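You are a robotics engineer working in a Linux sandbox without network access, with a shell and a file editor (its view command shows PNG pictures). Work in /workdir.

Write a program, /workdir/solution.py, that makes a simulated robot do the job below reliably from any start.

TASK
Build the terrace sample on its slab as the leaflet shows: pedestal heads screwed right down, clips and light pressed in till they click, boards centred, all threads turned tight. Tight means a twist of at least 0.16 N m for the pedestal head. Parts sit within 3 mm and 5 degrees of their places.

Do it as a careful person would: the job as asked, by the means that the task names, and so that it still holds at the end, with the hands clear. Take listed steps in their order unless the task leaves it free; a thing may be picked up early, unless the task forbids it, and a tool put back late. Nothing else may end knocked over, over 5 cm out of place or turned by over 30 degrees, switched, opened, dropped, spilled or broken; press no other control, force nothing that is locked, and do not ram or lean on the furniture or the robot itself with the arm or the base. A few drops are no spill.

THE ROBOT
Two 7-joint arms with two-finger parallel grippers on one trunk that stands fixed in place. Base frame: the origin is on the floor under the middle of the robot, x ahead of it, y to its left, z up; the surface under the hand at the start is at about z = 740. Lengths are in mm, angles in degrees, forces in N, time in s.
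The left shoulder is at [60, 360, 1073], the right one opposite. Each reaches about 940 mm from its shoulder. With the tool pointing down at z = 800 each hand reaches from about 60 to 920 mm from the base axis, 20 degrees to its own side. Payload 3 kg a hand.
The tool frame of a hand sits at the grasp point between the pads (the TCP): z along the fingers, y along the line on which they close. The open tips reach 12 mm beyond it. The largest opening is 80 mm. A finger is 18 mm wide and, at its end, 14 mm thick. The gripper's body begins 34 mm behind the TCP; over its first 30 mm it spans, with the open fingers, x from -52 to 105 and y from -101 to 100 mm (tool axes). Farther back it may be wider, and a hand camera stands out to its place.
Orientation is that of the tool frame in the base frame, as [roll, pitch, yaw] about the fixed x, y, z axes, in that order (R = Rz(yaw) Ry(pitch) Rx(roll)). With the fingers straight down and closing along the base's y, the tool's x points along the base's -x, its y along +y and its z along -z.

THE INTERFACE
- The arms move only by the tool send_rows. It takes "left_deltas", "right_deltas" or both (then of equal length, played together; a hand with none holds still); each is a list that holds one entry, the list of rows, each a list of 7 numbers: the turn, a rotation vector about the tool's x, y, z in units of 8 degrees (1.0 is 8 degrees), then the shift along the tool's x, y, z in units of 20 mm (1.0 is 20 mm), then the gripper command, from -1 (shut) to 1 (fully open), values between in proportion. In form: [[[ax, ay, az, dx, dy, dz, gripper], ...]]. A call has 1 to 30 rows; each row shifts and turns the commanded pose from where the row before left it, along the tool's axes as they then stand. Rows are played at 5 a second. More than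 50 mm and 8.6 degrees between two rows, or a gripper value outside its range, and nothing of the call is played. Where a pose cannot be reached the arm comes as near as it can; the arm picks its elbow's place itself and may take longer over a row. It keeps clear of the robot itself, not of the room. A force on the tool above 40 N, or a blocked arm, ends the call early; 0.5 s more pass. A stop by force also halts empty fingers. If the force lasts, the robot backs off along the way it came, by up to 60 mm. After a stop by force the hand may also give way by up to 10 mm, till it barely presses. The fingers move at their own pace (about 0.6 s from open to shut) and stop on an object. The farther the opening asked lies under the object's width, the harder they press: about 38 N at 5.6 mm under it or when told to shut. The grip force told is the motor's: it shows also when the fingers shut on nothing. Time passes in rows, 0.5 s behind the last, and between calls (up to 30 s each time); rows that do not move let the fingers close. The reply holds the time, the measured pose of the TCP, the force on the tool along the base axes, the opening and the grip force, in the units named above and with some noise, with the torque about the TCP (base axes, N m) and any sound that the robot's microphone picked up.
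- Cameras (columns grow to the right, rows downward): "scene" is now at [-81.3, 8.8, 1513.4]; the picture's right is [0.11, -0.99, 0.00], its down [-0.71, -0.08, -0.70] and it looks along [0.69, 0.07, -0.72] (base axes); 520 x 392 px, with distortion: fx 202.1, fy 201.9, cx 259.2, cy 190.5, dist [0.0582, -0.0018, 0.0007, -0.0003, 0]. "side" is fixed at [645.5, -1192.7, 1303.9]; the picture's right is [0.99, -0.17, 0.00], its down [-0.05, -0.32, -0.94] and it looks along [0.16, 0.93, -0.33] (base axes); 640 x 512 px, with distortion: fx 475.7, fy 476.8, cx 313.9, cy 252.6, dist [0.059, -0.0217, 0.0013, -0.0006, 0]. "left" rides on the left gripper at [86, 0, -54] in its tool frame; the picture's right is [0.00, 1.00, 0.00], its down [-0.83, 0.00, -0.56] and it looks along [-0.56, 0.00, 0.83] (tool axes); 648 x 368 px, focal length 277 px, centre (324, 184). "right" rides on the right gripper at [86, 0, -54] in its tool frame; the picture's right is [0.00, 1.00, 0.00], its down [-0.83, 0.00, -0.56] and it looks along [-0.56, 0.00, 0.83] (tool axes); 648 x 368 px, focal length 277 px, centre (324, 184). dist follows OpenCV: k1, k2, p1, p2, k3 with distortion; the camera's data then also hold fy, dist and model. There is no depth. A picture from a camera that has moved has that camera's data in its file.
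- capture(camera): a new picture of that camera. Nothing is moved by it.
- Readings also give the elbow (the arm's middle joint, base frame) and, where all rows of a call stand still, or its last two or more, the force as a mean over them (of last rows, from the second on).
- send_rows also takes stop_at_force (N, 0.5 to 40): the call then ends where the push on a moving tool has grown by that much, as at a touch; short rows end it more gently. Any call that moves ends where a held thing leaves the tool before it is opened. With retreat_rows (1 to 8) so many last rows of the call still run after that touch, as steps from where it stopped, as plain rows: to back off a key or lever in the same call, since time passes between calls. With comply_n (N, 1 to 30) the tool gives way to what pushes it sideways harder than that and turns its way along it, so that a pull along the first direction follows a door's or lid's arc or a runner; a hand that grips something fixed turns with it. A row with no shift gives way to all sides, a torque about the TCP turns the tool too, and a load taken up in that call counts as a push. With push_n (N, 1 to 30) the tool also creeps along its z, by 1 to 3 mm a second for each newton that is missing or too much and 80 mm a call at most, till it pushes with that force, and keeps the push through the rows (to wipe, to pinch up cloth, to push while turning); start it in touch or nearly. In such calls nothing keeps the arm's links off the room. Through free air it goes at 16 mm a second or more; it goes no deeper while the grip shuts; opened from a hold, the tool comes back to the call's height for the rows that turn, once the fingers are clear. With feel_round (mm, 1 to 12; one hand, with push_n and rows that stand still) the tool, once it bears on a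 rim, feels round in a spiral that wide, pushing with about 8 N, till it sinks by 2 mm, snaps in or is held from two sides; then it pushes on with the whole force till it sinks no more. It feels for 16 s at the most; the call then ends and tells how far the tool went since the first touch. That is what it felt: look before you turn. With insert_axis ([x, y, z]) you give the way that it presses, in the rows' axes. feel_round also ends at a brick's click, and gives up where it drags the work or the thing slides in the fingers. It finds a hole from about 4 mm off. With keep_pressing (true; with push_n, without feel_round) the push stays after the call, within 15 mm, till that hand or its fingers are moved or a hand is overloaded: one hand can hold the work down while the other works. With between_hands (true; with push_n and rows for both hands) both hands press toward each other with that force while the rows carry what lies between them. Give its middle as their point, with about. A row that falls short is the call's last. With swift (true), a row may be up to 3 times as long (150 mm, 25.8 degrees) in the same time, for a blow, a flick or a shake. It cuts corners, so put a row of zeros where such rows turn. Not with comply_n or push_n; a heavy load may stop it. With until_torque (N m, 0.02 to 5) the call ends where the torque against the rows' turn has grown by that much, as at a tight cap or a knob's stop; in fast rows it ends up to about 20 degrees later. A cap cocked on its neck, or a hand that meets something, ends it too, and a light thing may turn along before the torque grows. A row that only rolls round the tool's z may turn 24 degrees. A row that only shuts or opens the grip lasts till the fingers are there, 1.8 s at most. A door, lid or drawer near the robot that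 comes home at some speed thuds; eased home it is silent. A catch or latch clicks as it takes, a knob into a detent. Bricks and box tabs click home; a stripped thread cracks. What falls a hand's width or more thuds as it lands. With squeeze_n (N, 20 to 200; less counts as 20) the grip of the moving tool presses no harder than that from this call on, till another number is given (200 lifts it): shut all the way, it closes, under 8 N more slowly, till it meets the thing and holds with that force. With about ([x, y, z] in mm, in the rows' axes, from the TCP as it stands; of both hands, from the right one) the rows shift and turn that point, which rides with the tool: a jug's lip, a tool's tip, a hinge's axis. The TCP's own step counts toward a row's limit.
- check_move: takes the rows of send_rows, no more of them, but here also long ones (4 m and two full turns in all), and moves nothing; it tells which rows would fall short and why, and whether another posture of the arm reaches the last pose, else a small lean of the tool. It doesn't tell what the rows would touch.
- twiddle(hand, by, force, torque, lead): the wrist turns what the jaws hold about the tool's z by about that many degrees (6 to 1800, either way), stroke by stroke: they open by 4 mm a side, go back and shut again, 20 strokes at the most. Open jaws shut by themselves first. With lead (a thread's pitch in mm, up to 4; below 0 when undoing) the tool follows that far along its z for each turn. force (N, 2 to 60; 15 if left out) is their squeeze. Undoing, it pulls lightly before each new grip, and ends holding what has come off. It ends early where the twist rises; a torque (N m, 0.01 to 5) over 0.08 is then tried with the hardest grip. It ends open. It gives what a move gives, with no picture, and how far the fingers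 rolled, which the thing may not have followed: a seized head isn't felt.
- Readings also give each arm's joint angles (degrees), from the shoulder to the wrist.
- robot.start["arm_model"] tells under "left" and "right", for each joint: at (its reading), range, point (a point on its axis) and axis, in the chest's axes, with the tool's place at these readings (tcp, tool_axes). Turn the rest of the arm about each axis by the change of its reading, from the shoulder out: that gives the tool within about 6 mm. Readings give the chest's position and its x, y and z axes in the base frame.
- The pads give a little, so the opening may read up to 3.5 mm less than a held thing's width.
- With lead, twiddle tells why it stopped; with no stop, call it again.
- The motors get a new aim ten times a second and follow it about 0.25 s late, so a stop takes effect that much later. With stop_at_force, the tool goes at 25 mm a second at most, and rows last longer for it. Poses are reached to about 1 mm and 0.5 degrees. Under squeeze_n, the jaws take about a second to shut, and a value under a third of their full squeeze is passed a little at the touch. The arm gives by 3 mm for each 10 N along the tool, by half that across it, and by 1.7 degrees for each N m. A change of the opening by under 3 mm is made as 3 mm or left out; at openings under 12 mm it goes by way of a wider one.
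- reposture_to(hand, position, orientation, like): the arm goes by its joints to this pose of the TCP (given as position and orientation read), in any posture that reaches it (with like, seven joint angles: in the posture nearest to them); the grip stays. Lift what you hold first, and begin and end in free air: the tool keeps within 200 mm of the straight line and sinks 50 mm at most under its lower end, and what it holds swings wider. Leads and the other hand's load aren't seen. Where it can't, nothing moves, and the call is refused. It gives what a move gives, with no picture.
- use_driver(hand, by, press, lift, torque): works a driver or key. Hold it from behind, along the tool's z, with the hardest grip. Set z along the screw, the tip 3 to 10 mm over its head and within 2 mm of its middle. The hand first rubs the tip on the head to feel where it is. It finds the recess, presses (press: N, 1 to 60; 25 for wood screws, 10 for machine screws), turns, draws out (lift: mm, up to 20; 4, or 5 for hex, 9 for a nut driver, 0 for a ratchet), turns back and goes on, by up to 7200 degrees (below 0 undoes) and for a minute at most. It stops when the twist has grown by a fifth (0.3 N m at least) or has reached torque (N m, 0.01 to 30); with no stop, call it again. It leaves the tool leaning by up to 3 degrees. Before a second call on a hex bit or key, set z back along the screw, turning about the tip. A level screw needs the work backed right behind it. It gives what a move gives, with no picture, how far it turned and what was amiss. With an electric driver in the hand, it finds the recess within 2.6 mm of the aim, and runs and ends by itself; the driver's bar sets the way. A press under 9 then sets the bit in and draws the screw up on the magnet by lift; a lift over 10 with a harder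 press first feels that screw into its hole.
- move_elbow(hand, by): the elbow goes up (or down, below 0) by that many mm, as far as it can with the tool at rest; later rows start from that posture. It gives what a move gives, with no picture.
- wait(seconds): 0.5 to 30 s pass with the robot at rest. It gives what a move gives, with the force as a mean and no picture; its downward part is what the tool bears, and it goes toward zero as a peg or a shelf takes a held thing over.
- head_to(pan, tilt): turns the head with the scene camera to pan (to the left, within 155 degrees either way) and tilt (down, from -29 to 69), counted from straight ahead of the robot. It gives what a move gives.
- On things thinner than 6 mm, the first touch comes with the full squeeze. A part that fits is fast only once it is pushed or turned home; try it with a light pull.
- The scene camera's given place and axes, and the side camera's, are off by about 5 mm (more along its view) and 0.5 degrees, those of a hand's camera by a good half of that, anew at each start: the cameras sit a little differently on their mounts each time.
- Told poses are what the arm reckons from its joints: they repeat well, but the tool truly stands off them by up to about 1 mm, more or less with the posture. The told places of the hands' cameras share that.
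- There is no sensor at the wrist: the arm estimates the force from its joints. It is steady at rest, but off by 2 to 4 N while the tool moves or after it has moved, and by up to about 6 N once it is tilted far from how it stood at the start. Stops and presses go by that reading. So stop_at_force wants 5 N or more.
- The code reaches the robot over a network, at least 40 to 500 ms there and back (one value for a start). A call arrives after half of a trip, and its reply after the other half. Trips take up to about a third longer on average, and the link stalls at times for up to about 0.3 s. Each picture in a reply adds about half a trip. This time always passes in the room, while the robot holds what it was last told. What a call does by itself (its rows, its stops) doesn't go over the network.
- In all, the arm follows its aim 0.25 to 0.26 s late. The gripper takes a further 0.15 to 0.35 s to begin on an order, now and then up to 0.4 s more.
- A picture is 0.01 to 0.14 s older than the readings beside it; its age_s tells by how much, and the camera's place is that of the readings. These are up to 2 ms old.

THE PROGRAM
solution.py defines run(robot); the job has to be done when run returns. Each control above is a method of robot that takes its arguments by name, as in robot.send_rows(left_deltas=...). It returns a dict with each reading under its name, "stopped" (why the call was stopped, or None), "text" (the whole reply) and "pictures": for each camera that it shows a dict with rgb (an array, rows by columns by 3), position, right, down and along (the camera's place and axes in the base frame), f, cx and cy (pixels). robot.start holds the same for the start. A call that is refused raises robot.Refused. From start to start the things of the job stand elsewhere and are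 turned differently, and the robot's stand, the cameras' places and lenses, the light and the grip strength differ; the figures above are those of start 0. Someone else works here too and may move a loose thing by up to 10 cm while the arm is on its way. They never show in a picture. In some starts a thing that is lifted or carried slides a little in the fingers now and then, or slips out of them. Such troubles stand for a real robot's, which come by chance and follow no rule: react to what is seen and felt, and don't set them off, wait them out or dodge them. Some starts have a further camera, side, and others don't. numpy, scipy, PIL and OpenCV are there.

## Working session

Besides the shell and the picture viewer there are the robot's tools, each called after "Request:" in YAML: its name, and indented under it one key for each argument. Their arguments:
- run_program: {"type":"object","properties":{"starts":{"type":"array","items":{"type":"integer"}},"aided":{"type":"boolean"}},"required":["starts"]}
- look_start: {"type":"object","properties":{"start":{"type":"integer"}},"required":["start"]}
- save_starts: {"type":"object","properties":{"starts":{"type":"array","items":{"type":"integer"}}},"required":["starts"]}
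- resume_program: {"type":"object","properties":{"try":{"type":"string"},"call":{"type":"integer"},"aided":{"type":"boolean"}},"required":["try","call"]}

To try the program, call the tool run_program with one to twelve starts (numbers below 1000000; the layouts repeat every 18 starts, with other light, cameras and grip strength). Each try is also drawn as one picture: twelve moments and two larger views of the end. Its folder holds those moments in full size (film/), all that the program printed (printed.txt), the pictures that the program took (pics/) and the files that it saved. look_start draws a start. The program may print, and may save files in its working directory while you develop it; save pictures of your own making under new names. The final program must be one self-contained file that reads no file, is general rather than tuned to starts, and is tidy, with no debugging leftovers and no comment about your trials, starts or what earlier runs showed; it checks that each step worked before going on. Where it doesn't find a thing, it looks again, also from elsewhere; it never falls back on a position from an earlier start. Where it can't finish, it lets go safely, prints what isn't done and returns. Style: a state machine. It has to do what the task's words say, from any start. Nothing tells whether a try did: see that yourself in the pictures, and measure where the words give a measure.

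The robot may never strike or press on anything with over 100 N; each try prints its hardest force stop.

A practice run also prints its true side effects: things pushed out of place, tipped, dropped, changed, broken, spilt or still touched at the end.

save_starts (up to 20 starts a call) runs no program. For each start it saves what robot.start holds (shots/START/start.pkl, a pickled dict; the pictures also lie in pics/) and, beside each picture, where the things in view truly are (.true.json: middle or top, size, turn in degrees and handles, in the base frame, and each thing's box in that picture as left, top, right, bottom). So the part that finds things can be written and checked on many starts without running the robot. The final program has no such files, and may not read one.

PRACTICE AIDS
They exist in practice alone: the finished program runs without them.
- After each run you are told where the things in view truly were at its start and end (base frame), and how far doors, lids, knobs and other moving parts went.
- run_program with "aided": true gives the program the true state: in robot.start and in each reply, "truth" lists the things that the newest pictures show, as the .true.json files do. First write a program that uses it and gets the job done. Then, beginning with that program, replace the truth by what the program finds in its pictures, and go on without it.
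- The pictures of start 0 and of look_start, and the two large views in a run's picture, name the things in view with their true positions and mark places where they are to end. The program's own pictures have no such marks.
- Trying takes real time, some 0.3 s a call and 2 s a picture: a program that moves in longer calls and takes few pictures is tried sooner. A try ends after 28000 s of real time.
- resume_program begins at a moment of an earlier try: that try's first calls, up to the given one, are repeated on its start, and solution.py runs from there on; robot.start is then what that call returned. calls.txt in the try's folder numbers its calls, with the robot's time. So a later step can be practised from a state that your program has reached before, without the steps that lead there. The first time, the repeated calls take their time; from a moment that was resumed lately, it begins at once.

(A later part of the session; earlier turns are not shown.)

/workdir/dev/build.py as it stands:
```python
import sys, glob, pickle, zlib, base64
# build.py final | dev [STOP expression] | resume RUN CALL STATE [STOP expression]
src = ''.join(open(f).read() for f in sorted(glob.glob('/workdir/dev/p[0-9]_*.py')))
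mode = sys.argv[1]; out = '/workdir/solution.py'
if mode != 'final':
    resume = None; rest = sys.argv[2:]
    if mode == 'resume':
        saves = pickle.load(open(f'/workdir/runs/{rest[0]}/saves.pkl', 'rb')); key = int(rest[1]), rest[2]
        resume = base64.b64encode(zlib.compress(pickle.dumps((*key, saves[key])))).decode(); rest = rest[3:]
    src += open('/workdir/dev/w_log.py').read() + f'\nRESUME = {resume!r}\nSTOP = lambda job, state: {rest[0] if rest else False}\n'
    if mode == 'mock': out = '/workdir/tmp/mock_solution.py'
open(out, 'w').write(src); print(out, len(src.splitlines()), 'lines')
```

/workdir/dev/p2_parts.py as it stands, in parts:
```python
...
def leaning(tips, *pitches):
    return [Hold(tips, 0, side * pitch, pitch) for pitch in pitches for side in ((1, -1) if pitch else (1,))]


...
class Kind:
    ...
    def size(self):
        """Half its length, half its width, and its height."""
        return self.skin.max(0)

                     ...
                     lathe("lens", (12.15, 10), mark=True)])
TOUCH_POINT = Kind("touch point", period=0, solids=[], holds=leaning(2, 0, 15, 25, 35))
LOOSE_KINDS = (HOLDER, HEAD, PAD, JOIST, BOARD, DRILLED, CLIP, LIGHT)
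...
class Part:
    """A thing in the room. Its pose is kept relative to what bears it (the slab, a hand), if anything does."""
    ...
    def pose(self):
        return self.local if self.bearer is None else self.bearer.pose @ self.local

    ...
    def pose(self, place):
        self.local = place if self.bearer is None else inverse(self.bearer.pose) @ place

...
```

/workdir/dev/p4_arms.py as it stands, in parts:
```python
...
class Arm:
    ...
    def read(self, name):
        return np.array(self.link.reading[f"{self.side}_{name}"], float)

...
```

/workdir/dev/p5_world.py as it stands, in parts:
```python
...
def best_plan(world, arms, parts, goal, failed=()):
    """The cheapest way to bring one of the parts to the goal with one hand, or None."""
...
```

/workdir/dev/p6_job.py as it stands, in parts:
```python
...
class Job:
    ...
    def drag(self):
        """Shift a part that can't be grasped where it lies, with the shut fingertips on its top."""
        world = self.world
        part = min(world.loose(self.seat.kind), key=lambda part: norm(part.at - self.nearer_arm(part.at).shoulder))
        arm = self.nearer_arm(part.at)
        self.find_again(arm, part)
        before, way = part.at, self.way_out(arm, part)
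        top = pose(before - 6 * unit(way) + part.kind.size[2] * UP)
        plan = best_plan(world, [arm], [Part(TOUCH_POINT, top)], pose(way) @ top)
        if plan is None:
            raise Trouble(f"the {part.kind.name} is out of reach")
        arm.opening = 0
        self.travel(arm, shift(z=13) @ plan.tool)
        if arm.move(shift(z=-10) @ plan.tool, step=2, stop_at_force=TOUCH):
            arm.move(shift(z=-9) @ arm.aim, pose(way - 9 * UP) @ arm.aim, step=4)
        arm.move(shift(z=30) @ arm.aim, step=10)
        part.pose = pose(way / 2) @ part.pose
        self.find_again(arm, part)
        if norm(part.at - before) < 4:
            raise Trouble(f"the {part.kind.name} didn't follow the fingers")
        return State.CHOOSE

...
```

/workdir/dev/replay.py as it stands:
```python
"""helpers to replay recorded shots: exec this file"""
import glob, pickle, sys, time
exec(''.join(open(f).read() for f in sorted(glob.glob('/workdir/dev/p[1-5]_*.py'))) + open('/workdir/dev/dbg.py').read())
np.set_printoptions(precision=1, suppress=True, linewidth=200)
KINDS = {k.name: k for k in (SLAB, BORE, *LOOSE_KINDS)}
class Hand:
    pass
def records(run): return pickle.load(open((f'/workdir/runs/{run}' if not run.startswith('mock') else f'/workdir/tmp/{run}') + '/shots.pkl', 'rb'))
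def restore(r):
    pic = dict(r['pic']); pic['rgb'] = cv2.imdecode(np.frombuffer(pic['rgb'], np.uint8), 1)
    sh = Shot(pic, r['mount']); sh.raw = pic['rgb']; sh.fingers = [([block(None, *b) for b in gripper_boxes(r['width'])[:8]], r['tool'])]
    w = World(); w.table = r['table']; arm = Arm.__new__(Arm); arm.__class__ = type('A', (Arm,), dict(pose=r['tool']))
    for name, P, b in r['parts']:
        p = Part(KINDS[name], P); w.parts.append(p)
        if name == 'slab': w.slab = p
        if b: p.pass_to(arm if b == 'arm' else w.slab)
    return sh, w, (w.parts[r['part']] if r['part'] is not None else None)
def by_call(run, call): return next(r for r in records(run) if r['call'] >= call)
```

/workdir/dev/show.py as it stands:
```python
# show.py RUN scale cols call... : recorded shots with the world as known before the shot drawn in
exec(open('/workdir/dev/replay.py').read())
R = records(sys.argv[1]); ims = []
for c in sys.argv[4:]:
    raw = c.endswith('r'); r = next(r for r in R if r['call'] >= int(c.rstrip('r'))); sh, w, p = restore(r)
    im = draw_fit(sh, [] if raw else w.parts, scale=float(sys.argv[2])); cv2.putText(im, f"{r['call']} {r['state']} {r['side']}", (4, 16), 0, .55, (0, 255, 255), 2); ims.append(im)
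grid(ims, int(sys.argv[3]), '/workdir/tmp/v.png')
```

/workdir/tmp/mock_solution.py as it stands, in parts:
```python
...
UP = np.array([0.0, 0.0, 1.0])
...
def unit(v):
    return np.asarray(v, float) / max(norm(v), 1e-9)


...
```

```bash
cd /workdir; python3 - <<'EOF'
p='dev/p2_parts.py'; s=open(p).read()
s=s.replace('leaning(2, 0, 15, 25, 35)','leaning(2, 0, 15, 25, 35, 45)')
open(p,'w').write(s)
p='dev/p6_job.py'; s=open(p).read()
s=s.replace('''        top = pose(before - 6 * unit(way) + part.kind.size[2] * UP)
        plan = best_plan(world, [arm], [Part(TOUCH_POINT, top)], pose(way) @ top)
        if plan is None:
''','''        for ahead in (-7, 0, 7):
            top = pose(before + ahead * unit(way) + part.kind.size[2] * UP)
            plan = best_plan(world, [arm], [Part(TOUCH_POINT, top)], pose(way) @ top)
            if plan:
                break
        else:
''')
open(p,'w').write(s)
EOF
python3 dev/build.py mock; export OMP_NUM_THREADS=1 OPENBLAS_NUM_THREADS=1; time (python3 dev/mock.py 4 > tmp/a.txt 2>&1 & python3 dev/mock.py 5  > tmp/b.txt 2>&1; wait); cat tmp/a.txt tmp/b.txt | cut -c1-160; grep "mock:" tmp/mock{4,5}/log.txt | uniq -c | head -20; grep -E "DRAG" tmp/mock{4,5}/log2.txt | cut -c1-160 | head -20; python3 dev/build.py dev "state is State.CHOOSE and job.seats[0].part is not None"
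```

```text
/workdir/tmp/mock_solution.py 1504 lines
layout 4
192 log lines; last: [456] t826 PARK>DONE cpu0.1
GRASP: the left arm was stopped: load collision board [584.3 406.  836.3]
GRASP: a finger met something beside the board
SIGHT: the board isn't where it was
GRASP: a finger met something beside the board
GRASP: a finger met something beside the board
SIGHT: the board isn't where it was
GRASP: a finger met something beside the board
Not done: board, board, drilled board, light
layout 5
148 log lines; last: [484] t880 PARK>DONE cpu0.0

      1 tmp/mock4/log.txt:   mock: touched joist [ 933.  -216.8  778.4]
      1 tmp/mock4/log.txt:   mock: touched joist [ 915.4 -220.   776.9]
      1 tmp/mock4/log.txt:   mock: COLLISION board [685.8 398.  804.6] 11.4
      1 tmp/mock4/log.txt:   mock: COLLISION board [686.  388.  783.2] 11.0
      1 tmp/mock4/log.txt:   mock: touched board [686.  388.  778.7]
      1 tmp/mock4/log.txt:   mock: COLLISION board [686.  388.  791.2] 11.0
      1 tmp/mock4/log.txt:   mock: COLLISION board [686.  388.  803.7] 10.5
      1 tmp/mock4/log.txt:   mock: COLLISION board [686.  388.  816.2] 7.0
      1 tmp/mock4/log.txt:   mock: COLLISION board [656.4 402.2 845.3] 2.9
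      1 tmp/mock4/log.txt:   mock: COLLISION board [626.8 416.3 861.9] 4.7
      1 tmp/mock4/log.txt:   mock: COLLISION board [599.3 433.6 868.7] 0.5
      1 tmp/mock4/log.txt:   mock: COLLISION board [598.8 424.1 847.3] 1.0
      1 tmp/mock4/log.txt:   mock: COLLISION board [598.4 414.5 825.8] 2.6
      1 tmp/mock4/log.txt:   mock: COLLISION board [597.9 405.  804.4] 11.9
      1 tmp/mock4/log.txt:   mock: COLLISION board [597.4 395.5 782.9] 12.4
      1 tmp/mock4/log.txt:   mock: touched board [597.4 395.5 778.3]
      1 tmp/mock4/log.txt:   mock: COLLISION board [597.4 395.5 790.8] 13.5
      1 tmp/mock4/log.txt:   mock: COLLISION board [597.5 395.5 803.3] 13.0
      1 tmp/mock4/log.txt:   mock: COLLISION board [597.5 395.5 815.8] 7.5
      1 tmp/mock4/log.txt:   mock: COLLISION board [597.5 395.5 828.3] 3.7
tmp/mock4/log2.txt:DRAG
tmp/mock4/log2.txt:  273 DRAG t541.2 l n9 [450.2, 480.0, 1000.2] [180.0, -0.0, 180.0] F[0, 0, 0] Tz0 w46.0 
tmp/mock4/log2.txt:  274 DRAG t545.4 r n17 [906.0, -282.3, 909.3] [-165.1, -1.7, -74.2] F[0, 0, 0] Tz0 w54.0 
tmp/mock4/log2.txt:  276 DRAG t549.2 r n15 [933.0, -216.8, 793.7] [-180.0, -45.0, 0.0] F[0, 0, 0] Tz0 w0.0 
tmp/mock4/log2.txt:  277 DRAG t551.6 r n12 [933.0, -216.8, 778.4] [-180.0, -45.0, 0.0] F[0, 0, 0] Tz0 w0.0 ['force asked']
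tmp/mock4/log2.txt:  278 DRAG t555.0 r n13 [899.4, -222.3, 769.4] [-180.0, -45.0, 0.0] F[0, 0, 0] Tz0 w0.0 
tmp/mock4/log2.txt:  279 DRAG t556.4 r n3 [899.4, -222.3, 799.4] [-180.0, -45.0, 0.0] F[0, 0, 0] Tz0 w0.0 
tmp/mock4/log2.txt:  280 DRAG t560.6 r n17 [889.4, -285.2, 909.6] [-165.1, -1.7, -74.2] F[0, 0, 0] Tz0 w0.0 
tmp/mock4/log2.txt:DRAG
tmp/mock4/log2.txt:  282 DRAG t562.0 r n3 [887.7, -285.5, 909.6] [-165.1, -1.7, -74.2] F[0, 0, 0] Tz0 w0.0 
tmp/mock4/log2.txt:  284 DRAG t565.6 r n14 [915.4, -220.0, 794.1] [-180.0, -35.0, 0.0] F[0, 0, 0] Tz0 w0.0 
tmp/mock4/log2.txt:  285 DRAG t568.2 r n12 [915.4, -220.0, 776.9] [-180.0, -35.0, 0.0] F[0, 0, 0] Tz0 w0.0 ['force asked']
tmp/mock4/log2.txt:  286 DRAG t571.0 r n10 [893.7, -223.6, 767.9] [-180.0, -35.0, 0.0] F[0, 0, 0] Tz0 w0.0 
tmp/mock4/log2.txt:  287 DRAG t572.4 r n3 [893.7, -223.6, 797.9] [-180.0, -35.0, 0.0] F[0, 0, 0] Tz0 w0.0 
tmp/mock4/log2.txt:  288 DRAG t576.4 r n16 [890.5, -285.1, 912.1] [-170.1, -1.2, -74.1] F[0, 0, 0] Tz0 w0.0 
tmp/mock5/log2.txt:DRAG
tmp/mock5/log2.txt:  257 DRAG t509.2 r n24 [450.0, -479.9, 1000.3] [-180.0, -0.0, 180.0] F[0, 0, 0] Tz0 w46.0 
tmp/mock5/log2.txt:  258 DRAG t514.0 l n20 [918.8, 416.0, 915.6] [163.6, -11.7, 55.8] F[0, 0, 0] Tz0 w62.0 
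tmp/mock5/log2.txt:  260 DRAG t516.8 l n10 [943.1, 366.8, 793.9] [179.9, -45.0, 15.1] F[0, 0, 0] Tz0 w0.0 
tmp/mock5/log2.txt:  261 DRAG t519.2 l n12 [943.1, 366.8, 778.5] [179.9, -45.0, 15.1] F[0, 0, 0] Tz0 w0.0 ['force asked']
/workdir/solution.py 1504 lines
real	1m6.153s
user	2m1.658s
sys	0m0.962s
```

Request:
run_program:
  starts: [1,4,13]
  aided: true

```text
start 1: the program ran to its end; ended at 325 s after 164 calls; force stops 6, the hardest at 59 N; side effects: terrace head3 is still touched; picture: runs/010_start1/film.png
truly, at the start (base frame, mm): pedestal slab middle [718.0, 64.0, 766.0], turned -92.0 degrees; joist pad middle [705.0, -290.0, 744.0], turned -90.0 degrees; joist pad middle [709.0, -371.0, 744.0], turned -94.0 degrees; joist pad middle [767.0, -300.0, 744.0], turned -90.0 degrees; joist pad middle [799.0, -408.0, 744.0], turned -88.0 degrees; aluminium joist middle [852.0, 325.0, 752.0], turned -3.0 degrees; aluminium joist middle [895.0, -266.0, 752.0], turned -13.0 degrees; reeded teak board middle [601.0, 379.0, 750.0], turned -88.0 degrees; drilled teak board middle [779.0, 372.0, 750.0], turned -92.0 degrees; reeded teak board middle [686.0, 390.0, 750.0], turned -90.0 degrees; pedestal head middle [714.0, -133.0, 766.0], turned -92.0 degrees; pedestal head middle [710.0, -219.0, 766.0], turned -88.0 degrees; pedestal head middle [790.0, -140.0, 766.0], turned -95.0 degrees; pedestal head middle [785.0, -213.0, 766.0], turned -90.0 degrees; board clip middle [589.0, -177.0, 754.0], turned -102.0 degrees; board clip middle [579.0, -224.0, 754.0], turned -102.0 degrees
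truly, at the end (base frame, mm): pedestal slab middle [604.0, -9.0, 765.0], turned -87.0 degrees; joist pad middle [705.0, -290.0, 744.0], turned -90.0 degrees; joist pad middle [709.0, -371.0, 744.0], turned -94.0 degrees; joist pad middle [767.0, -300.0, 744.0], turned -90.0 degrees; joist pad middle [799.0, -408.0, 744.0], turned -88.0 degrees; aluminium joist middle [852.0, 325.0, 752.0], turned -3.0 degrees; aluminium joist middle [895.0, -266.0, 752.0], turned -13.0 degrees; reeded teak board middle [601.0, 379.0, 750.0], turned -88.0 degrees; drilled teak board middle [779.0, 372.0, 750.0], turned -92.0 degrees; reeded teak board middle [686.0, 390.0, 750.0], turned -90.0 degrees; pedestal head middle [688.0, 75.0, 803.0], turned -80.0 degrees; pedestal head middle [710.0, -219.0, 766.0], turned -88.0 degrees; pedestal head middle [790.0, -140.0, 766.0], turned -95.0 degrees; pedestal head middle [449.0, 478.0, 1007.0], turned -15.0 degrees; board clip middle [589.0, -177.0, 754.0], turned -102.0 degrees; board clip middle [579.0, -224.0, 754.0], turned -102.0 degrees
56 log lines; last: [163] t325 PARK>DONE cpu0.0
SCREW: the head doesn't get tight
CARRY: the head left the fingers
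LOWER: the left arm was stopped: stopped in row 2 (left hand): the force on the tool passed its limit at 43 N (the readi
LOWER: the left arm was stopped: stopped in row 2 (left hand): the force on the tool passed its limit at 43 N (the readi
LOWER: the left arm was stopped: stopped in row 2 (left hand): the force on the tool passed its limit at 42 N (the readi
LOWER: the left arm was stopped: stopped in row 2 (left hand): the force on the tool passed its limit at 44 N (the readi
LOWER: the left arm was stopped: stopped in row 2

start 4: the program ran to its end; ended at 334 s after 157 calls; force stops 6, the hardest at 56 N; side effects: terrace head3 is still touched; picture: runs/010_start4/film.png
truly, at the start (base frame, mm): pedestal slab middle [740.0, 82.0, 766.0], turned -87.0 degrees; joist pad middle [721.0, -293.0, 744.0], turned -93.0 degrees; joist pad middle [590.0, -385.0, 744.0], turned -94.0 degrees; joist pad middle [780.0, -290.0, 744.0], turned -90.0 degrees; joist pad middle [668.0, -393.0, 744.0], turned -84.0 degrees; aluminium joist middle [857.0, 349.0, 752.0], turned -8.0 degrees; aluminium joist middle [931.0, -218.0, 752.0], turned 16.0 degrees; reeded teak board middle [584.0, 406.0, 750.0], turned -92.0 degrees; drilled teak board middle [770.0, 370.0, 750.0], turned -90.0 degrees; reeded teak board middle [686.0, 388.0, 750.0], turned -89.0 degrees; pedestal head middle [702.0, -142.0, 766.0], turned -85.0 degrees; pedestal head middle [704.0, -221.0, 766.0], turned -98.0 degrees; pedestal head middle [787.0, -137.0, 766.0], turned -86.0 degrees; pedestal head middle [789.0, -223.0, 766.0], turned -94.0 degrees; board clip middle [571.0, -155.0, 754.0], turned -87.0 degrees; board clip middle [574.0, -203.0, 754.0], turned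 -87.0 degrees
truly, at the end (base frame, mm): pedestal slab middle [600.0, 15.0, 765.0], turned -84.0 degrees; joist pad middle [721.0, -293.0, 744.0], turned -93.0 degrees; joist pad middle [590.0, -385.0, 744.0], turned -94.0 degrees; joist pad middle [780.0, -290.0, 744.0], turned -90.0 degrees; joist pad middle [668.0, -393.0, 744.0], turned -84.0 degrees; aluminium joist middle [857.0, 349.0, 752.0], turned -8.0 degrees; aluminium joist middle [931.0, -218.0, 752.0], turned 16.0 degrees; reeded teak board middle [584.0, 406.0, 750.0], turned -92.0 degrees; drilled teak board middle [770.0, 370.0, 750.0], turned -90.0 degrees; reeded teak board middle [686.0, 388.0, 750.0], turned -89.0 degrees; pedestal head middle [679.0, 104.0, 803.0], turned -55.0 degrees; pedestal head middle [704.0, -221.0, 766.0], turned -98.0 degrees; pedestal head middle [787.0, -137.0, 766.0], turned -86.0 degrees; pedestal head middle [451.0, 481.0, 1002.0], turned -15.0 degrees; board clip middle [571.0, -155.0, 754.0], turned -87.0 degrees; board clip middle [574.0, -203.0, 754.0], turned -87.0 degrees
56 log lines; last: [156] t334 PARK>DONE cpu0.0
SCREW: the head doesn't get tight
CARRY: the head left the fingers
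LOWER: the left arm was stopped: stopped in row 2 (left hand): the force on the tool passed its limit at 51 N (the readi
LOWER: the left arm was stopped: stopped in row 2 (left hand): the force on the tool passed its limit at 56 N (the readi
LOWER: the left arm was stopped: stopped in row 2 (left hand): the force on the tool passed its limit at 44 N (the readi
LOWER: the left arm was stopped: stopped in row 2 (left hand): the force on the tool passed its limit at 43 N (the readi
LOWER: the left arm was stopped: stopped in row 2

start 13: the program ran to its end; ended at 172 s after 79 calls; force stops 0; side effects: none; picture: runs/010_start13/film.png
truly, at the start (base frame, mm): pedestal slab middle [734.0, 69.0, 766.0], turned -84.0 degrees; joist pad middle [712.0, -292.0, 744.0], turned -94.0 degrees; joist pad middle [656.0, -385.0, 744.0], turned -123.0 degrees; joist pad middle [775.0, -284.0, 744.0], turned -89.0 degrees; joist pad middle [777.0, -356.0, 744.0], turned -112.0 degrees; aluminium joist middle [878.0, 374.0, 752.0], turned 0.0 degrees; aluminium joist middle [877.0, -267.0, 752.0], turned 16.0 degrees; reeded teak board middle [595.0, 398.0, 750.0], turned -85.0 degrees; drilled teak board middle [804.0, 363.0, 750.0], turned -95.0 degrees; reeded teak board middle [709.0, 402.0, 750.0], turned -94.0 degrees; pedestal head middle [717.0, -144.0, 766.0], turned -91.0 degrees; pedestal head middle [693.0, -219.0, 766.0], turned -92.0 degrees; pedestal head middle [788.0, -140.0, 766.0], turned -89.0 degrees; pedestal head middle [785.0, -213.0, 766.0], turned -90.0 degrees; board clip middle [580.0, -142.0, 754.0], turned -91.0 degrees; board clip middle [579.0, -190.0, 754.0], turned -91.0 degrees
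truly, at the end (base frame, mm): pedestal slab middle [665.0, 68.0, 766.0], turned -85.0 degrees; joist pad middle [712.0, -292.0, 744.0], turned -94.0 degrees; joist pad middle [656.0, -385.0, 744.0], turned -123.0 degrees; joist pad middle [775.0, -284.0, 744.0], turned -89.0 degrees; joist pad middle [777.0, -356.0, 744.0], turned -112.0 degrees; aluminium joist middle [878.0, 374.0, 752.0], turned 0.0 degrees; aluminium joist middle [877.0, -267.0, 752.0], turned 16.0 degrees; reeded teak board middle [595.0, 398.0, 750.0], turned -85.0 degrees; drilled teak board middle [804.0, 363.0, 750.0], turned -95.0 degrees; reeded teak board middle [709.0, 402.0, 750.0], turned -94.0 degrees; pedestal head middle [746.0, 155.0, 803.0], turned -86.0 degrees; pedestal head middle [693.0, -219.0, 766.0], turned -92.0 degrees; pedestal head middle [788.0, -140.0, 766.0], turned -89.0 degrees; pedestal head middle [785.0, -213.0, 766.0], turned -90.0 degrees; board clip middle [580.0, -142.0, 754.0], turned -91.0 degrees; board clip middle [579.0, -190.0, 754.0], turned -91.0 degrees
11 log lines; last: [77] t172 CHECK>CHOOSE cpu0.2 head [745.9 154.6 776.9] err [-0.1 -0.4  0.4] tilt 0.0/0 | slab [665.2  67.3 738.9] err [ 0.2 -0.7 -0.6] dyaw -0.0 tilt
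```

```bash
cd /workdir; head -22 runs/010_start1/log.txt | cut -c1-620; sed -n '/^LOWER/,/^RECOVER/p' runs/010_start1/log2.txt | head -48 | cut -c1-170; cat runs/010_start13/log.txt | cut -c1-620; sed -n '/^LOWER/,$p' runs/010_start13/log2.txt | cut -c1-150
```

```text
[0] t0 FIND_SLAB>CALIBRATE cpu3.9
[0] t30 CALIBRATE>SURVEY cpu0.9 | slab [718.4  65.  740. ] err [0.4 1.  0.5] dyaw -0.1 tilt 0.0/0 left [1.1 2.5 1.1] [-2.  2.  0.] right [ 1.5  0.3 -3.2] [ 4. -2. -3.]
[14] t48 SURVEY>DRAW_SLAB cpu11.0 | slab [718.4  65.  740. ] err [0.4 1.  0.5] dyaw -0.1 tilt 0.0/0 slab[718  64 740] holder[ 596 -259  739] head[ 711 -219  740] head[ 785 -213  740] head[ 715 -134  740] pad[ 767 -299  739] pad[ 705 -290  739] pad[ 709 -371  740] pad[ 799 -407  740] joist[ 895 -266  739] clip[ 570 -271  752] clip[ 617 -280  752] clip[ 580 -224  752] clip[ 626 -234  752] clip[ 636 -187  752] clip[ 589 -178  752] light[ 580 -327  752] joist[851 326 740] board[686 389 739] drilled board[778 372 739] board[601 378 739]
[19] t80 DRAW_SLAB>CHOOSE cpu0.2 | slab [684.9  64.4 740.1] err [-0.1  0.4  0.6] dyaw -0.4 tilt 0.0/0
[31] t80 CHOOSE>SIGHT cpu1.2 seat0 left head [ 715.1 -134.1  740. ] Hold(tips=12, roll=0, pitch=-12, cost=12) turn 330 cost 15 
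[31] t90 SIGHT>GRASP cpu0.4 head [ 714.2 -133.2  739.9] err [ 0.2 -0.2  0.4] tilt 0.0/0
[34] t100 GRASP>CARRY cpu0.0 w50.8
[40] t104 CARRY>LOWER cpu0.2 head [776.5 140.7 849. ] err [ 0.3 -0.3 -0.6] tilt 0.6/1 inhand [ 3.6 -0.4 27. ] [-0.3 12.4 -0.2] | slab [684.6  63.3 740.1] err [-0.4 -0.7  0.6] dyaw -0.5 tilt 0.0/0
[42] t110 LOWER>RELEASE cpu0.0 off [-0.   0.1 10.6] F[-1.4  0.   0.9]
SCREW: the head doesn't get tight
[47] t199 SCREW>RECOVER cpu0.2
[96] t200 RECOVER>CHOOSE cpu0.0
[97] t200 CHOOSE>SIGHT cpu1.1 seat0 left head [776.  139.4 778.1] Hold(tips=12, roll=0, pitch=0, cost=0) turn 330 cost 0 
[97] t205 SIGHT>GRASP cpu0.1 head [775.2 140.3 778. ] err [-0.8  0.3  0.5] tilt 0.0/0
[99] t213 GRASP>CARRY cpu0.0 w50.8
    ! 106 ['heard: thud', 'stopped in row 4 (left hand): the held thing left the tool; the commanded pose is now the measured one']
CARRY: the head left the fingers
[103] t221 CARRY>RECOVER cpu4.2 head [650.3 117.1 928.7] err [-124.7  -22.8   84.1] tilt 0.1/19 inhand [-0.2  0.1 24.5] [-0.2  0.1 -0. ] | slab [684.6  63.3 740.1] err [-11.4  -4.7 -40.4] dyaw 3.5 tilt 0.0/19
[106] t221 RECOVER>CHOOSE cpu0.0
[106] t221 CHOOSE>SIGHT cpu0.9 seat0 right head [ 785.4 -213.8  739.9] Hold(tips=12, roll=0, pitch=0, cost=0) turn 30 cost 0 RELAY
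[106] t229 SIGHT>GRASP cpu0.4 head [ 785.1 -213.   739.9] err [ 0.1 -0.   0.4] tilt 0.0/0
[109] t240 GRASP>CARRY cpu0.0 w50.8
LOWER
  43 LOWER t105.4 l n1 [773.8, 142.0, 851.9] [-179.9, 12.4, 147.2] F[1.6, 1.0, -0.1] Tz-0.06 w50.8 
  44 LOWER t106.8 l n3 [774.4, 142.1, 827.6] [-179.9, 12.4, 147.2] F[1.2, 0.2, 1.9] Tz-0.14 w50.8 
  45 LOWER t108.0 l n2 [774.6, 141.0, 826.3] [-179.9, 12.4, 147.2] F[0.2, 0.6, 0.8] Tz-0.01 w50.8 
  46 LOWER t110.1 l n10 [774.3, 141.2, 815.8] [-179.8, 12.4, 147.2] F[-1.4, 0.0, 0.9] Tz-0.05 w50.8 ['stopped in row 6 (left hand): the force on the tool changed by as mu
RELEASE
  47 RELEASE t111.7 l n1 [774.3, 141.2, 815.8] [-179.8, 12.4, 147.2] F[-1.6, 0.3, 0.7] Tz-0.05 w61.8 
SCREW
  48 SCREW t112.9 l n2 [775.6, 139.1, 812.7] [-179.7, 0.3, 147.7] F[0.1, 0.4, 1.6] Tz0.0 w61.8 
  49 SCREW t114.7 l n5 [775.6, 139.0, 812.3] [-179.8, -0.1, -116.5] F[0.7, 0.6, 1.0] Tz-0.02 w61.8 
  50 SCREW t115.9 l n2 [775.7, 139.7, 812.4] [-179.7, -0.1, -117.2] F[-0.3, 0.2, 1.7] Tz-0.06 w61.8 
  51 SCREW t117.9 l n1 [775.4, 140.0, 812.7] [179.9, -0.1, -117.2] F[-6.7, 3.0, 2.9] Tz-0.09 w50.5 
  52 SCREW t121.1 l n12 [775.7, 140.3, 809.7] [180.0, 0.0, -7.5] F[-4.8, 3.5, 2.8] Tz0.0 w50.5 
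  53 SCREW t122.9 l n1 [775.8, 140.3, 809.8] [180.0, -0.1, -7.6] F[0.8, 1.0, 1.4] Tz0.02 w62.3 
  54 SCREW t126.1 l n12 [776.4, 140.0, 810.4] [-179.8, -0.1, -116.8] F[1.6, 1.1, 0.7] Tz-0.12 w62.3 
  55 SCREW t127.3 l n2 [775.7, 138.5, 810.3] [179.9, 0.4, -117.8] F[0.9, 0.6, 0.7] Tz-0.1 w62.3 
  56 SCREW t128.6 l n2 [775.9, 139.8, 809.7] [180.0, -0.5, -117.0] F[0.6, -0.3, 0.2] Tz-0.02 w62.3 
  57 SCREW t130.4 l n1 [775.4, 140.0, 809.7] [179.8, -0.5, -117.0] F[-2.2, 0.3, 1.3] Tz0.01 w49.9 
  58 SCREW t133.6 l n12 [775.7, 140.4, 806.8] [179.9, 0.3, -7.4] F[-0.9, 4.0, -0.3] Tz0.0 w49.9 
  59 SCREW t135.0 l n1 [775.9, 139.2, 807.0] [179.9, 0.3, -6.9] F[0.0, 0.5, 0.3] Tz-0.09 w61.8 
  60 SCREW t138.2 l n12 [776.4, 140.2, 806.8] [-179.8, -0.3, -116.7] F[0.3, -0.4, -0.9] Tz0.0 w61.8 
  61 SCREW t139.4 l n2 [776.2, 139.0, 807.4] [179.5, -0.1, -117.1] F[1.2, 1.1, 0.1] Tz0.01 w61.8 
  62 SCREW t140.6 l n2 [774.9, 139.2, 807.2] [-179.8, 0.3, -117.4] F[2.0, 1.8, 2.0] Tz-0.09 w61.8 
  63 SCREW t142.2 l n1 [774.9, 139.3, 806.9] [-179.8, 0.3, -117.4] F[1.9, 1.7, 1.9] Tz-0.08 w51.0 
  64 SCREW t145.4 l n12 [776.9, 140.3, 804.4] [-179.8, -0.4, -7.6] F[3.8, 0.5, 1.0] Tz-0.01 w51.0 
  65 SCREW t146.6 l n1 [775.7, 139.3, 804.8] [-179.8, -0.4, -7.6] F[1.5, 0.1, 2.1] Tz0.02 w61.8 
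  66 SCREW t149.8 l n12 [775.8, 139.7, 805.1] [-179.9, 0.1, -117.1] F[0.3, 1.4, 0.1] Tz-0.09 w61.8 
  67 SCREW t151.0 l n2 [775.7, 138.8, 803.7] [-179.8, 0.0, -117.5] F[1.0, 0.9, 0.6] Tz-0.02 w61.8 
  68 SCREW t152.2 l n2 [775.4, 139.8, 805.1] [-179.8, 0.0, -117.0] F[1.6, 1.2, 0.0] Tz0.04 w61.8 
  69 SCREW t154.2 l n1 [775.3, 140.2, 805.0] [179.7, -0.1, -117.0] F[-3.2, 1.2, 0.4] Tz0.01 w50.2 
  70 SCREW t157.4 l n12 [775.8, 140.2, 802.0] [180.0, 0.0, -7.4] F[0.2, 3.9, 0.3] Tz-0.11 w50.2 
  71 SCREW t158.6 l n1 [775.9, 139.8, 802.4] [180.0, 0.0, -7.0] F[1.7, 0.8, -0.6] Tz-0.15 w62.3 
  72 SCREW t161.8 l n12 [776.3, 139.3, 802.1] [179.9, -0.2, -116.7] F[1.0, 0.1, 0.9] Tz-0.11 w62.3 
  73 SCREW t163.8 l n1 [775.2, 139.9, 802.4] [179.7, -0.2, -117.1] F[-4.5, 1.2, 2.6] Tz-0.01 w50.2 
  74 SCREW t165.7 l n12 [776.2, 139.8, 801.4] [-179.9, -0.2, 156.7] F[5.8, -1.0, -0.8] Tz-0.11 w51.0 ['stopped in row 6 (left hand): the torque grew by the amount asked; 
  75 SCREW t167.7 l n6 [776.2, 139.8, 801.4] [-180.0, -0.1, 151.3] F[5.4, -1.7, -0.1] Tz0.16 w51.0 
  76 SCREW t169.4 l n1 [776.3, 139.7, 801.4] [-180.0, -0.1, 151.3] F[1.1, 0.3, -0.1] Tz-0.06 w61.8 
  77 SCREW t171.2 l n5 [775.7, 140.5, 801.2] [179.7, 0.1, -116.4] F[1.1, 1.7, 0.3] Tz-0.13 w61.8 
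  78 SCREW t172.4 l n2 [775.3, 139.3, 802.3] [179.9, -0.4, -117.7] F[1.3, 1.1, 0.0] Tz-0.17 w61.8 
  79 SCREW t173.6 l n2 [775.9, 139.2, 802.2] [-179.9, 0.3, -117.2] F[0.8, 1.1, 0.3] Tz-0.06 w61.8 
  80 SCREW t175.8 l n1 [775.6, 139.4, 802.2] [-179.9, 0.3, -117.2] F[0.6, 1.3, 0.8] Tz-0.04 w51.0 
  81 SCREW t177.0 l n12 [775.6, 139.5, 802.3] [179.9, 0.3, -133.8] F[-0.1, 3.3, -0.1] Tz-0.11 w50.5 ['stopped in row 3 (left hand): the torque grew by the amount asked; t
  82 SCREW t179.0 l n6 [775.6, 139.5, 802.3] [179.9, 0.3, -139.1] F[-0.5, 0.8, -0.2] Tz0.16 w50.5 
  83 SCREW t180.2 l n1 [775.6, 139.5, 802.3] [179.9, 0.3, -139.5] F[-0.5, 0.4, -0.4] Tz-0.06 w62.3 
  84 SCREW t181.4 l n2 [775.8, 139.4, 802.2] [179.9, 0.3, -116.7] F[0.1, 0.5, 0.7] Tz0.0 w62.3 
  85 SCREW t182.6 l n2 [775.9, 139.5, 802.5] [-179.8, -0.2, -117.4] F[0.9, 0.0, 0.2] Tz0.04 w62.3 
  86 SCREW t184.4 l n1 [775.8, 139.7, 802.5] [-179.8, -0.2, -117.4] F[0.8, -0.2, 0.8] Tz0.02 w51.0 
  87 SCREW t185.6 l n12 [775.8, 139.4, 802.6] [-180.0, -0.3, -129.1] F[0.2, 2.4, 0.9] Tz-0.03 w49.9 ['stopped in row 2 (left hand): the torque grew by the amount asked; t
[0] t0 FIND_SLAB>CALIBRATE cpu3.1
[0] t30 CALIBRATE>SURVEY cpu0.8 | slab [735.3  68.  739.5] err [ 1.3 -1.  -0. ] dyaw -0.1 tilt 0.0/0 left [ 0.4  1.4 -3.1] [-1. -0.  1.] right [ 1.3 -4.8  1.9] [ 2. -0. -2.]
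[14] t46 SURVEY>DRAW_SLAB cpu11.0 | slab [735.3  68.  739.5] err [ 1.3 -1.  -0. ] dyaw -0.1 tilt 0.0/0 slab[735  68 739] holder[ 602 -223  739] head[ 717 -147  739] head[ 693 -221  739] head[ 785 -215  739] pad[ 712 -293  739] pad[ 774 -286  739] pad[ 655 -387  739] pad[ 777 -357  739] joist[ 876 -269  739] clip[ 625 -242  751] clip[ 578 -240  751] clip[ 579 -193  751] clip[ 627 -194  751] clip[ 628 -147  751] clip[ 581 -146  751] joist[878 373 739] board[709 401 739] drilled board[803 362 739] board[596 397 739]
[19] t80 DRAW_SLAB>CHOOSE cpu0.2 | slab [666.6  66.2 739.4] err [ 0.6 -0.8 -0.1] dyaw -0.0 tilt 0.0/0
[31] t80 CHOOSE>SIGHT cpu1.0 seat0 left head [ 717.4 -147.2  739.5] Hold(tips=12, roll=0, pitch=-12, cost=12) turn 315 cost 19 
[31] t89 SIGHT>GRASP cpu0.4 head [ 716.5 -143.5  739.3] err [-0.5  0.5 -0.2] tilt 0.0/0
[34] t98 GRASP>CARRY cpu0.0 w49.6
[39] t102 CARRY>LOWER cpu0.2 head [747.3 153.7 848.8] err [ 0.5 -0.7 -0.9] tilt 1.1/0 inhand [ 2.9 -0.1 26.1] [-0.  12.6  0. ] | slab [665.5  67.  739.2] err [-0.5 -0.  -0.3] dyaw -0.2 tilt 0.0/0
[41] t109 LOWER>RELEASE cpu0.0 off [-0.4  0.5 11.1] F[ 1.1 -1.9  0.3]
[47] t170 SCREW>CHECK cpu0.1
[77] t172 CHECK>CHOOSE cpu0.2 head [745.9 154.6 776.9] err [-0.1 -0.4  0.4] tilt 0.0/0 | slab [665.2  67.3 738.9] err [ 0.2 -0.7 -0.6] dyaw -0.0 tilt 0.0/0
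LOWER
  42 LOWER t103.2 l n1 [743.8, 156.0, 851.1] [179.7, 12.4, 139.7] F[0.7, -2.6, -0.3] Tz0.12 w49.6 
  43 LOWER t104.7 l n3 [743.6, 156.2, 826.0] [179.7, 12.4, 139.7] F[-0.3, -1.9, -1.1] Tz0.02 w49.6 
  44 LOWER t105.8 l n2 [744.9, 156.5, 824.5] [-179.9, 12.7, 139.8] F[1.9, -1.8, -0.3] Tz0.0 w49.6 
  45 LOWER t107.0 l n2 [743.6, 156.4, 823.3] [-179.9, 12.7, 139.8] F[0.7, -1.5, -0.6] Tz0.05 w49.6 
  46 LOWER t108.9 l n10 [743.9, 156.5, 814.4] [180.0, 12.6, 139.9] F[1.1, -1.9, 0.3] Tz0.03 w49.6 ['stopped in row 6 (left hand): the force on the too
RELEASE
  47 RELEASE t110.2 l n1 [744.0, 155.6, 814.4] [180.0, 12.6, 139.9] F[0.1, -1.3, -1.4] Tz0.04 w61.6 
SCREW
  48 SCREW t111.4 l n2 [746.6, 154.0, 813.1] [-179.7, -0.2, 140.0] F[1.5, -2.1, 0.6] Tz0.01 w61.6 
  49 SCREW t113.1 l n5 [747.1, 153.3, 812.9] [180.0, -0.2, -116.2] F[1.4, -2.1, -1.6] Tz0.07 w61.6 
  50 SCREW t114.3 l n2 [746.4, 154.3, 811.3] [179.9, -0.1, -117.1] F[1.6, -2.0, -0.2] Tz0.05 w61.6 
  51 SCREW t115.5 l n2 [746.5, 154.4, 812.4] [179.9, -0.1, -116.6] F[1.0, -1.6, 1.3] Tz0.13 w61.6 
  52 SCREW t117.3 l n1 [745.5, 154.8, 812.3] [179.9, 0.0, -116.6] F[-0.1, 0.5, -0.4] Tz0.08 w51.0 
  53 SCREW t120.5 l n12 [745.9, 154.9, 809.8] [-180.0, -0.3, -6.8] F[0.4, 1.9, -2.1] Tz0.14 w51.0 
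  54 SCREW t121.8 l n1 [746.0, 153.5, 811.0] [-180.0, -0.3, -6.9] F[1.7, -2.3, -0.3] Tz0.01 w62.0 
  55 SCREW t125.2 l n12 [746.3, 154.4, 810.6] [180.0, -0.1, -116.3] F[1.1, -0.8, -0.9] Tz0.03 w62.0 
  56 SCREW t126.3 l n2 [746.2, 154.2, 809.2] [179.9, -0.1, -117.1] F[0.4, -1.1, -1.1] Tz-0.03 w62.0 
  57 SCREW t128.1 l n1 [745.8, 154.3, 809.3] [179.9, 0.1, -117.0] F[-2.5, 0.5, 0.6] Tz-0.01 w50.3 
  58 SCREW t131.3 l n12 [746.3, 154.7, 806.7] [180.0, -0.3, -7.3] F[-1.0, 0.9, -0.2] Tz0.0 w50.3 
  59 SCREW t132.6 l n1 [746.4, 153.8, 806.7] [-180.0, -0.3, -7.2] F[1.3, -2.5, -1.2] Tz-0.01 w62.3 
  60 SCREW t135.8 l n12 [746.6, 154.6, 807.3] [180.0, 0.3, -116.4] F[0.9, -0.5, -0.5] Tz0.01 w62.3 
  61 SCREW t137.0 l n2 [746.5, 153.1, 806.3] [-179.8, -0.2, -117.5] F[1.6, -2.1, -1.4] Tz-0.04 w62.3 
  62 SCREW t138.1 l n2 [746.4, 154.0, 806.2] [-180.0, 0.3, -116.4] F[0.7, -1.5, -1.1] Tz0.04 w62.3 
  63 SCREW t140.4 l n1 [745.5, 154.5, 806.4] [179.9, 0.3, -116.5] F[1.2, -2.6, -1.3] Tz-0.09 w50.3 
  64 SCREW t144.3 l n12 [746.2, 154.8, 803.6] [-179.9, -0.1, -6.7] F[1.0, -0.8, -2.7] Tz0.03 w50.3 
  65 SCREW t146.5 l n1 [746.2, 154.2, 804.4] [-179.9, -0.1, -6.7] F[0.0, -1.8, -0.9] Tz-0.01 w62.2 
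  66 SCREW t149.8 l n12 [746.0, 154.4, 804.3] [179.9, 0.0, -116.3] F[2.5, -1.2, -0.2] Tz0.06 w62.2 
  67 SCREW t151.5 l n1 [745.7, 154.6, 804.1] [179.9, 0.0, -116.4] F[2.0, -1.4, -0.6] Tz0.04 w51.0 
  68 SCREW t154.7 l n12 [746.2, 154.8, 801.5] [-179.9, 0.0, -6.6] F[-0.6, 0.3, -2.5] Tz0.01 w51.0 
  69 SCREW t155.8 l n1 [746.0, 154.3, 801.7] [-179.9, 0.0, -6.5] F[1.2, -0.9, -1.4] Tz0.0 w62.0 
  70 SCREW t159.0 l n12 [746.5, 154.4, 801.9] [179.9, -0.1, -116.0] F[0.2, -1.3, -2.6] Tz0.02 w62.0 
  71 SCREW t160.2 l n2 [745.5, 154.6, 800.9] [179.8, 0.2, -117.4] F[0.9, -2.4, -1.5] Tz0.06 w62.0 
  72 SCREW t161.3 l n2 [746.6, 153.3, 801.9] [-179.8, 0.0, -116.6] F[0.1, -2.5, -1.2] Tz-0.11 w62.0 
  73 SCREW t163.1 l n1 [745.7, 154.1, 801.6] [-180.0, 0.1, -116.5] F[-5.5, 2.0, 0.8] Tz-0.09 w50.1 
  74 SCREW t165.1 l n12 [745.7, 155.0, 800.9] [180.0, 0.0, 168.2] F[1.7, -0.5, -0.6] Tz-0.04 w50.3 ['stopped in row 5 (left hand): the torque grew by 
  75 SCREW t167.0 l n6 [745.7, 155.0, 800.8] [180.0, 0.0, 164.3] F[1.2, -1.7, -0.5] Tz0.72 w50.3 
  76 SCREW t168.4 l n1 [745.8, 155.1, 800.8] [180.0, 0.0, 162.8] F[1.1, -1.2, -0.4] Tz-0.07 w62.2 
  77 SCREW t170.0 l n4 [745.7, 155.5, 854.9] [-180.0, 0.1, 163.3] F[1.1, -2.5, -0.8] Tz0.0 w62.2 
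CHECK
  78 CHECK t171.7 l n5 [745.1, 154.3, 877.5] [180.0, 0.1, 163.8] F[0.7, -2.4, -1.3] Tz-0.04 w62.2 
      fit slab at [665.5  67.  739.2] moved [-0.3  0.3 -0.3] [0.  0.  0.1] 172/212=0.81 L0.83
      fit head at [745.9 154.6 776.9] moved [-0.5  0.3 -0.9] [0. 0. 0.] 41/42=0.98 L0.96
```

```bash
cd /workdir; sed -n '/^SCREW/,/^RECOVER/p' runs/010_start4/log2.txt | grep -A2 "torque grew" | head -16 | cut -c1-140; head -3 runs/010_start4/log.txt | cut -c1-640; sed -n '/^CALIB/,/^SURVEY/p' runs/010_start13/log2.txt | grep fit; python3 dev/show.py 010_start13 1 2 9 11 13 15r 18r 30
```

```text
  71 SCREW t172.4 l n12 [755.8, 166.8, 802.7] [-180.0, 0.1, 153.4] F[2.3, 0.0, 0.7] Tz-0.1 w51.0 ['stopped in row 6 (left hand): the torque 
  72 SCREW t174.5 l n6 [755.7, 166.8, 802.6] [-179.9, 0.2, 148.0] F[4.1, -2.8, 0.7] Tz0.14 w51.0 
  73 SCREW t175.9 l n1 [754.7, 167.2, 802.4] [-179.9, 0.3, 147.5] F[0.8, -1.3, 1.5] Tz-0.2 w62.0 
--
  77 SCREW t182.8 l n12 [755.5, 167.6, 802.7] [179.9, 0.1, -128.5] F[0.7, -0.5, 1.5] Tz0.09 w49.8 ['stopped in row 2 (left hand): the torque
  78 SCREW t184.9 l n6 [755.6, 167.5, 802.6] [179.9, 0.1, -133.8] F[1.7, 1.1, 1.1] Tz0.37 w49.7 
  79 SCREW t186.5 l n1 [755.5, 167.2, 802.5] [179.8, 0.1, -134.3] F[-0.2, -1.5, 0.8] Tz0.15 w61.6 
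--
  83 SCREW t193.2 l n12 [755.7, 167.2, 803.4] [-180.0, 0.1, -128.2] F[-1.0, -0.2, 2.6] Tz0.0 w49.9 ['stopped in row 2 (left hand): the torqu
  84 SCREW t195.4 l n6 [755.7, 167.2, 803.4] [180.0, 0.1, -133.5] F[0.7, 0.6, 4.0] Tz0.14 w49.7 
  85 SCREW t197.7 l n1 [755.6, 166.9, 801.9] [180.0, 0.1, -134.0] F[0.4, -0.2, 1.9] Tz0.04 w61.8 
--
  89 SCREW t203.7 l n12 [755.2, 166.1, 803.4] [179.8, 0.2, -130.7] F[-0.9, -0.9, 1.0] Tz0.02 w49.8 ['stopped in row 3 (left hand): the torqu
  90 SCREW t205.8 l n6 [755.1, 166.2, 803.4] [179.9, 0.2, -136.2] F[-0.4, -1.7, 1.1] Tz0.32 w49.7 
  91 SCREW t207.2 l n1 [755.1, 166.2, 803.3] [179.9, 0.2, -136.7] F[-0.3, -1.6, 1.2] Tz0.02 w61.6 
[0] t0 FIND_SLAB>CALIBRATE cpu3.8
[0] t32 CALIBRATE>SURVEY cpu0.9 | slab [740.3  81.9 741.1] err [ 0.3 -0.1  1.6] dyaw 0.1 tilt 0.0/0 left [-0.4  2.7  4.9] [-0. -1.  1.] right [ 2.  -0.1 -2.1] [-0.  0.  1.]
[14] t50 SURVEY>DRAW_SLAB cpu10.2 | slab [740.3  81.9 741.1] err [ 0.3 -0.1  1.6] dyaw 0.1 tilt 0.0/0 slab[740  81 741] holder[ 599 -233  741] head[ 788 -224  741] head[ 785 -139  741] head[ 700 -144  741] head[ 703 -221  741] pad[ 779 -290  741] pad[ 720 -294  741] pad[ 667 -393  741] pad[ 589 -385  741] joist[ 930 -218  741] clip[ 576 -252  753] clip[ 624 -249  753] clip[ 621 -201  753] clip[ 573 -204  753] clip[ 618 -154  753] joist[855 338 741] drilled board[769 369 741] board[685 387 741] board[583 405 741]
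      fit slab at [731.9  70.  739.6] moved [ 2.1 -1.1 -0.2] [ 0.   0.  -0.1] 1278/1315=0.97 L0.97
      fit slab at [734.1  69.1 739.4] moved [ 1.1 -1.2  0.1] [ 0.  0. -0.] 1317/1352=0.97 L0.98
```

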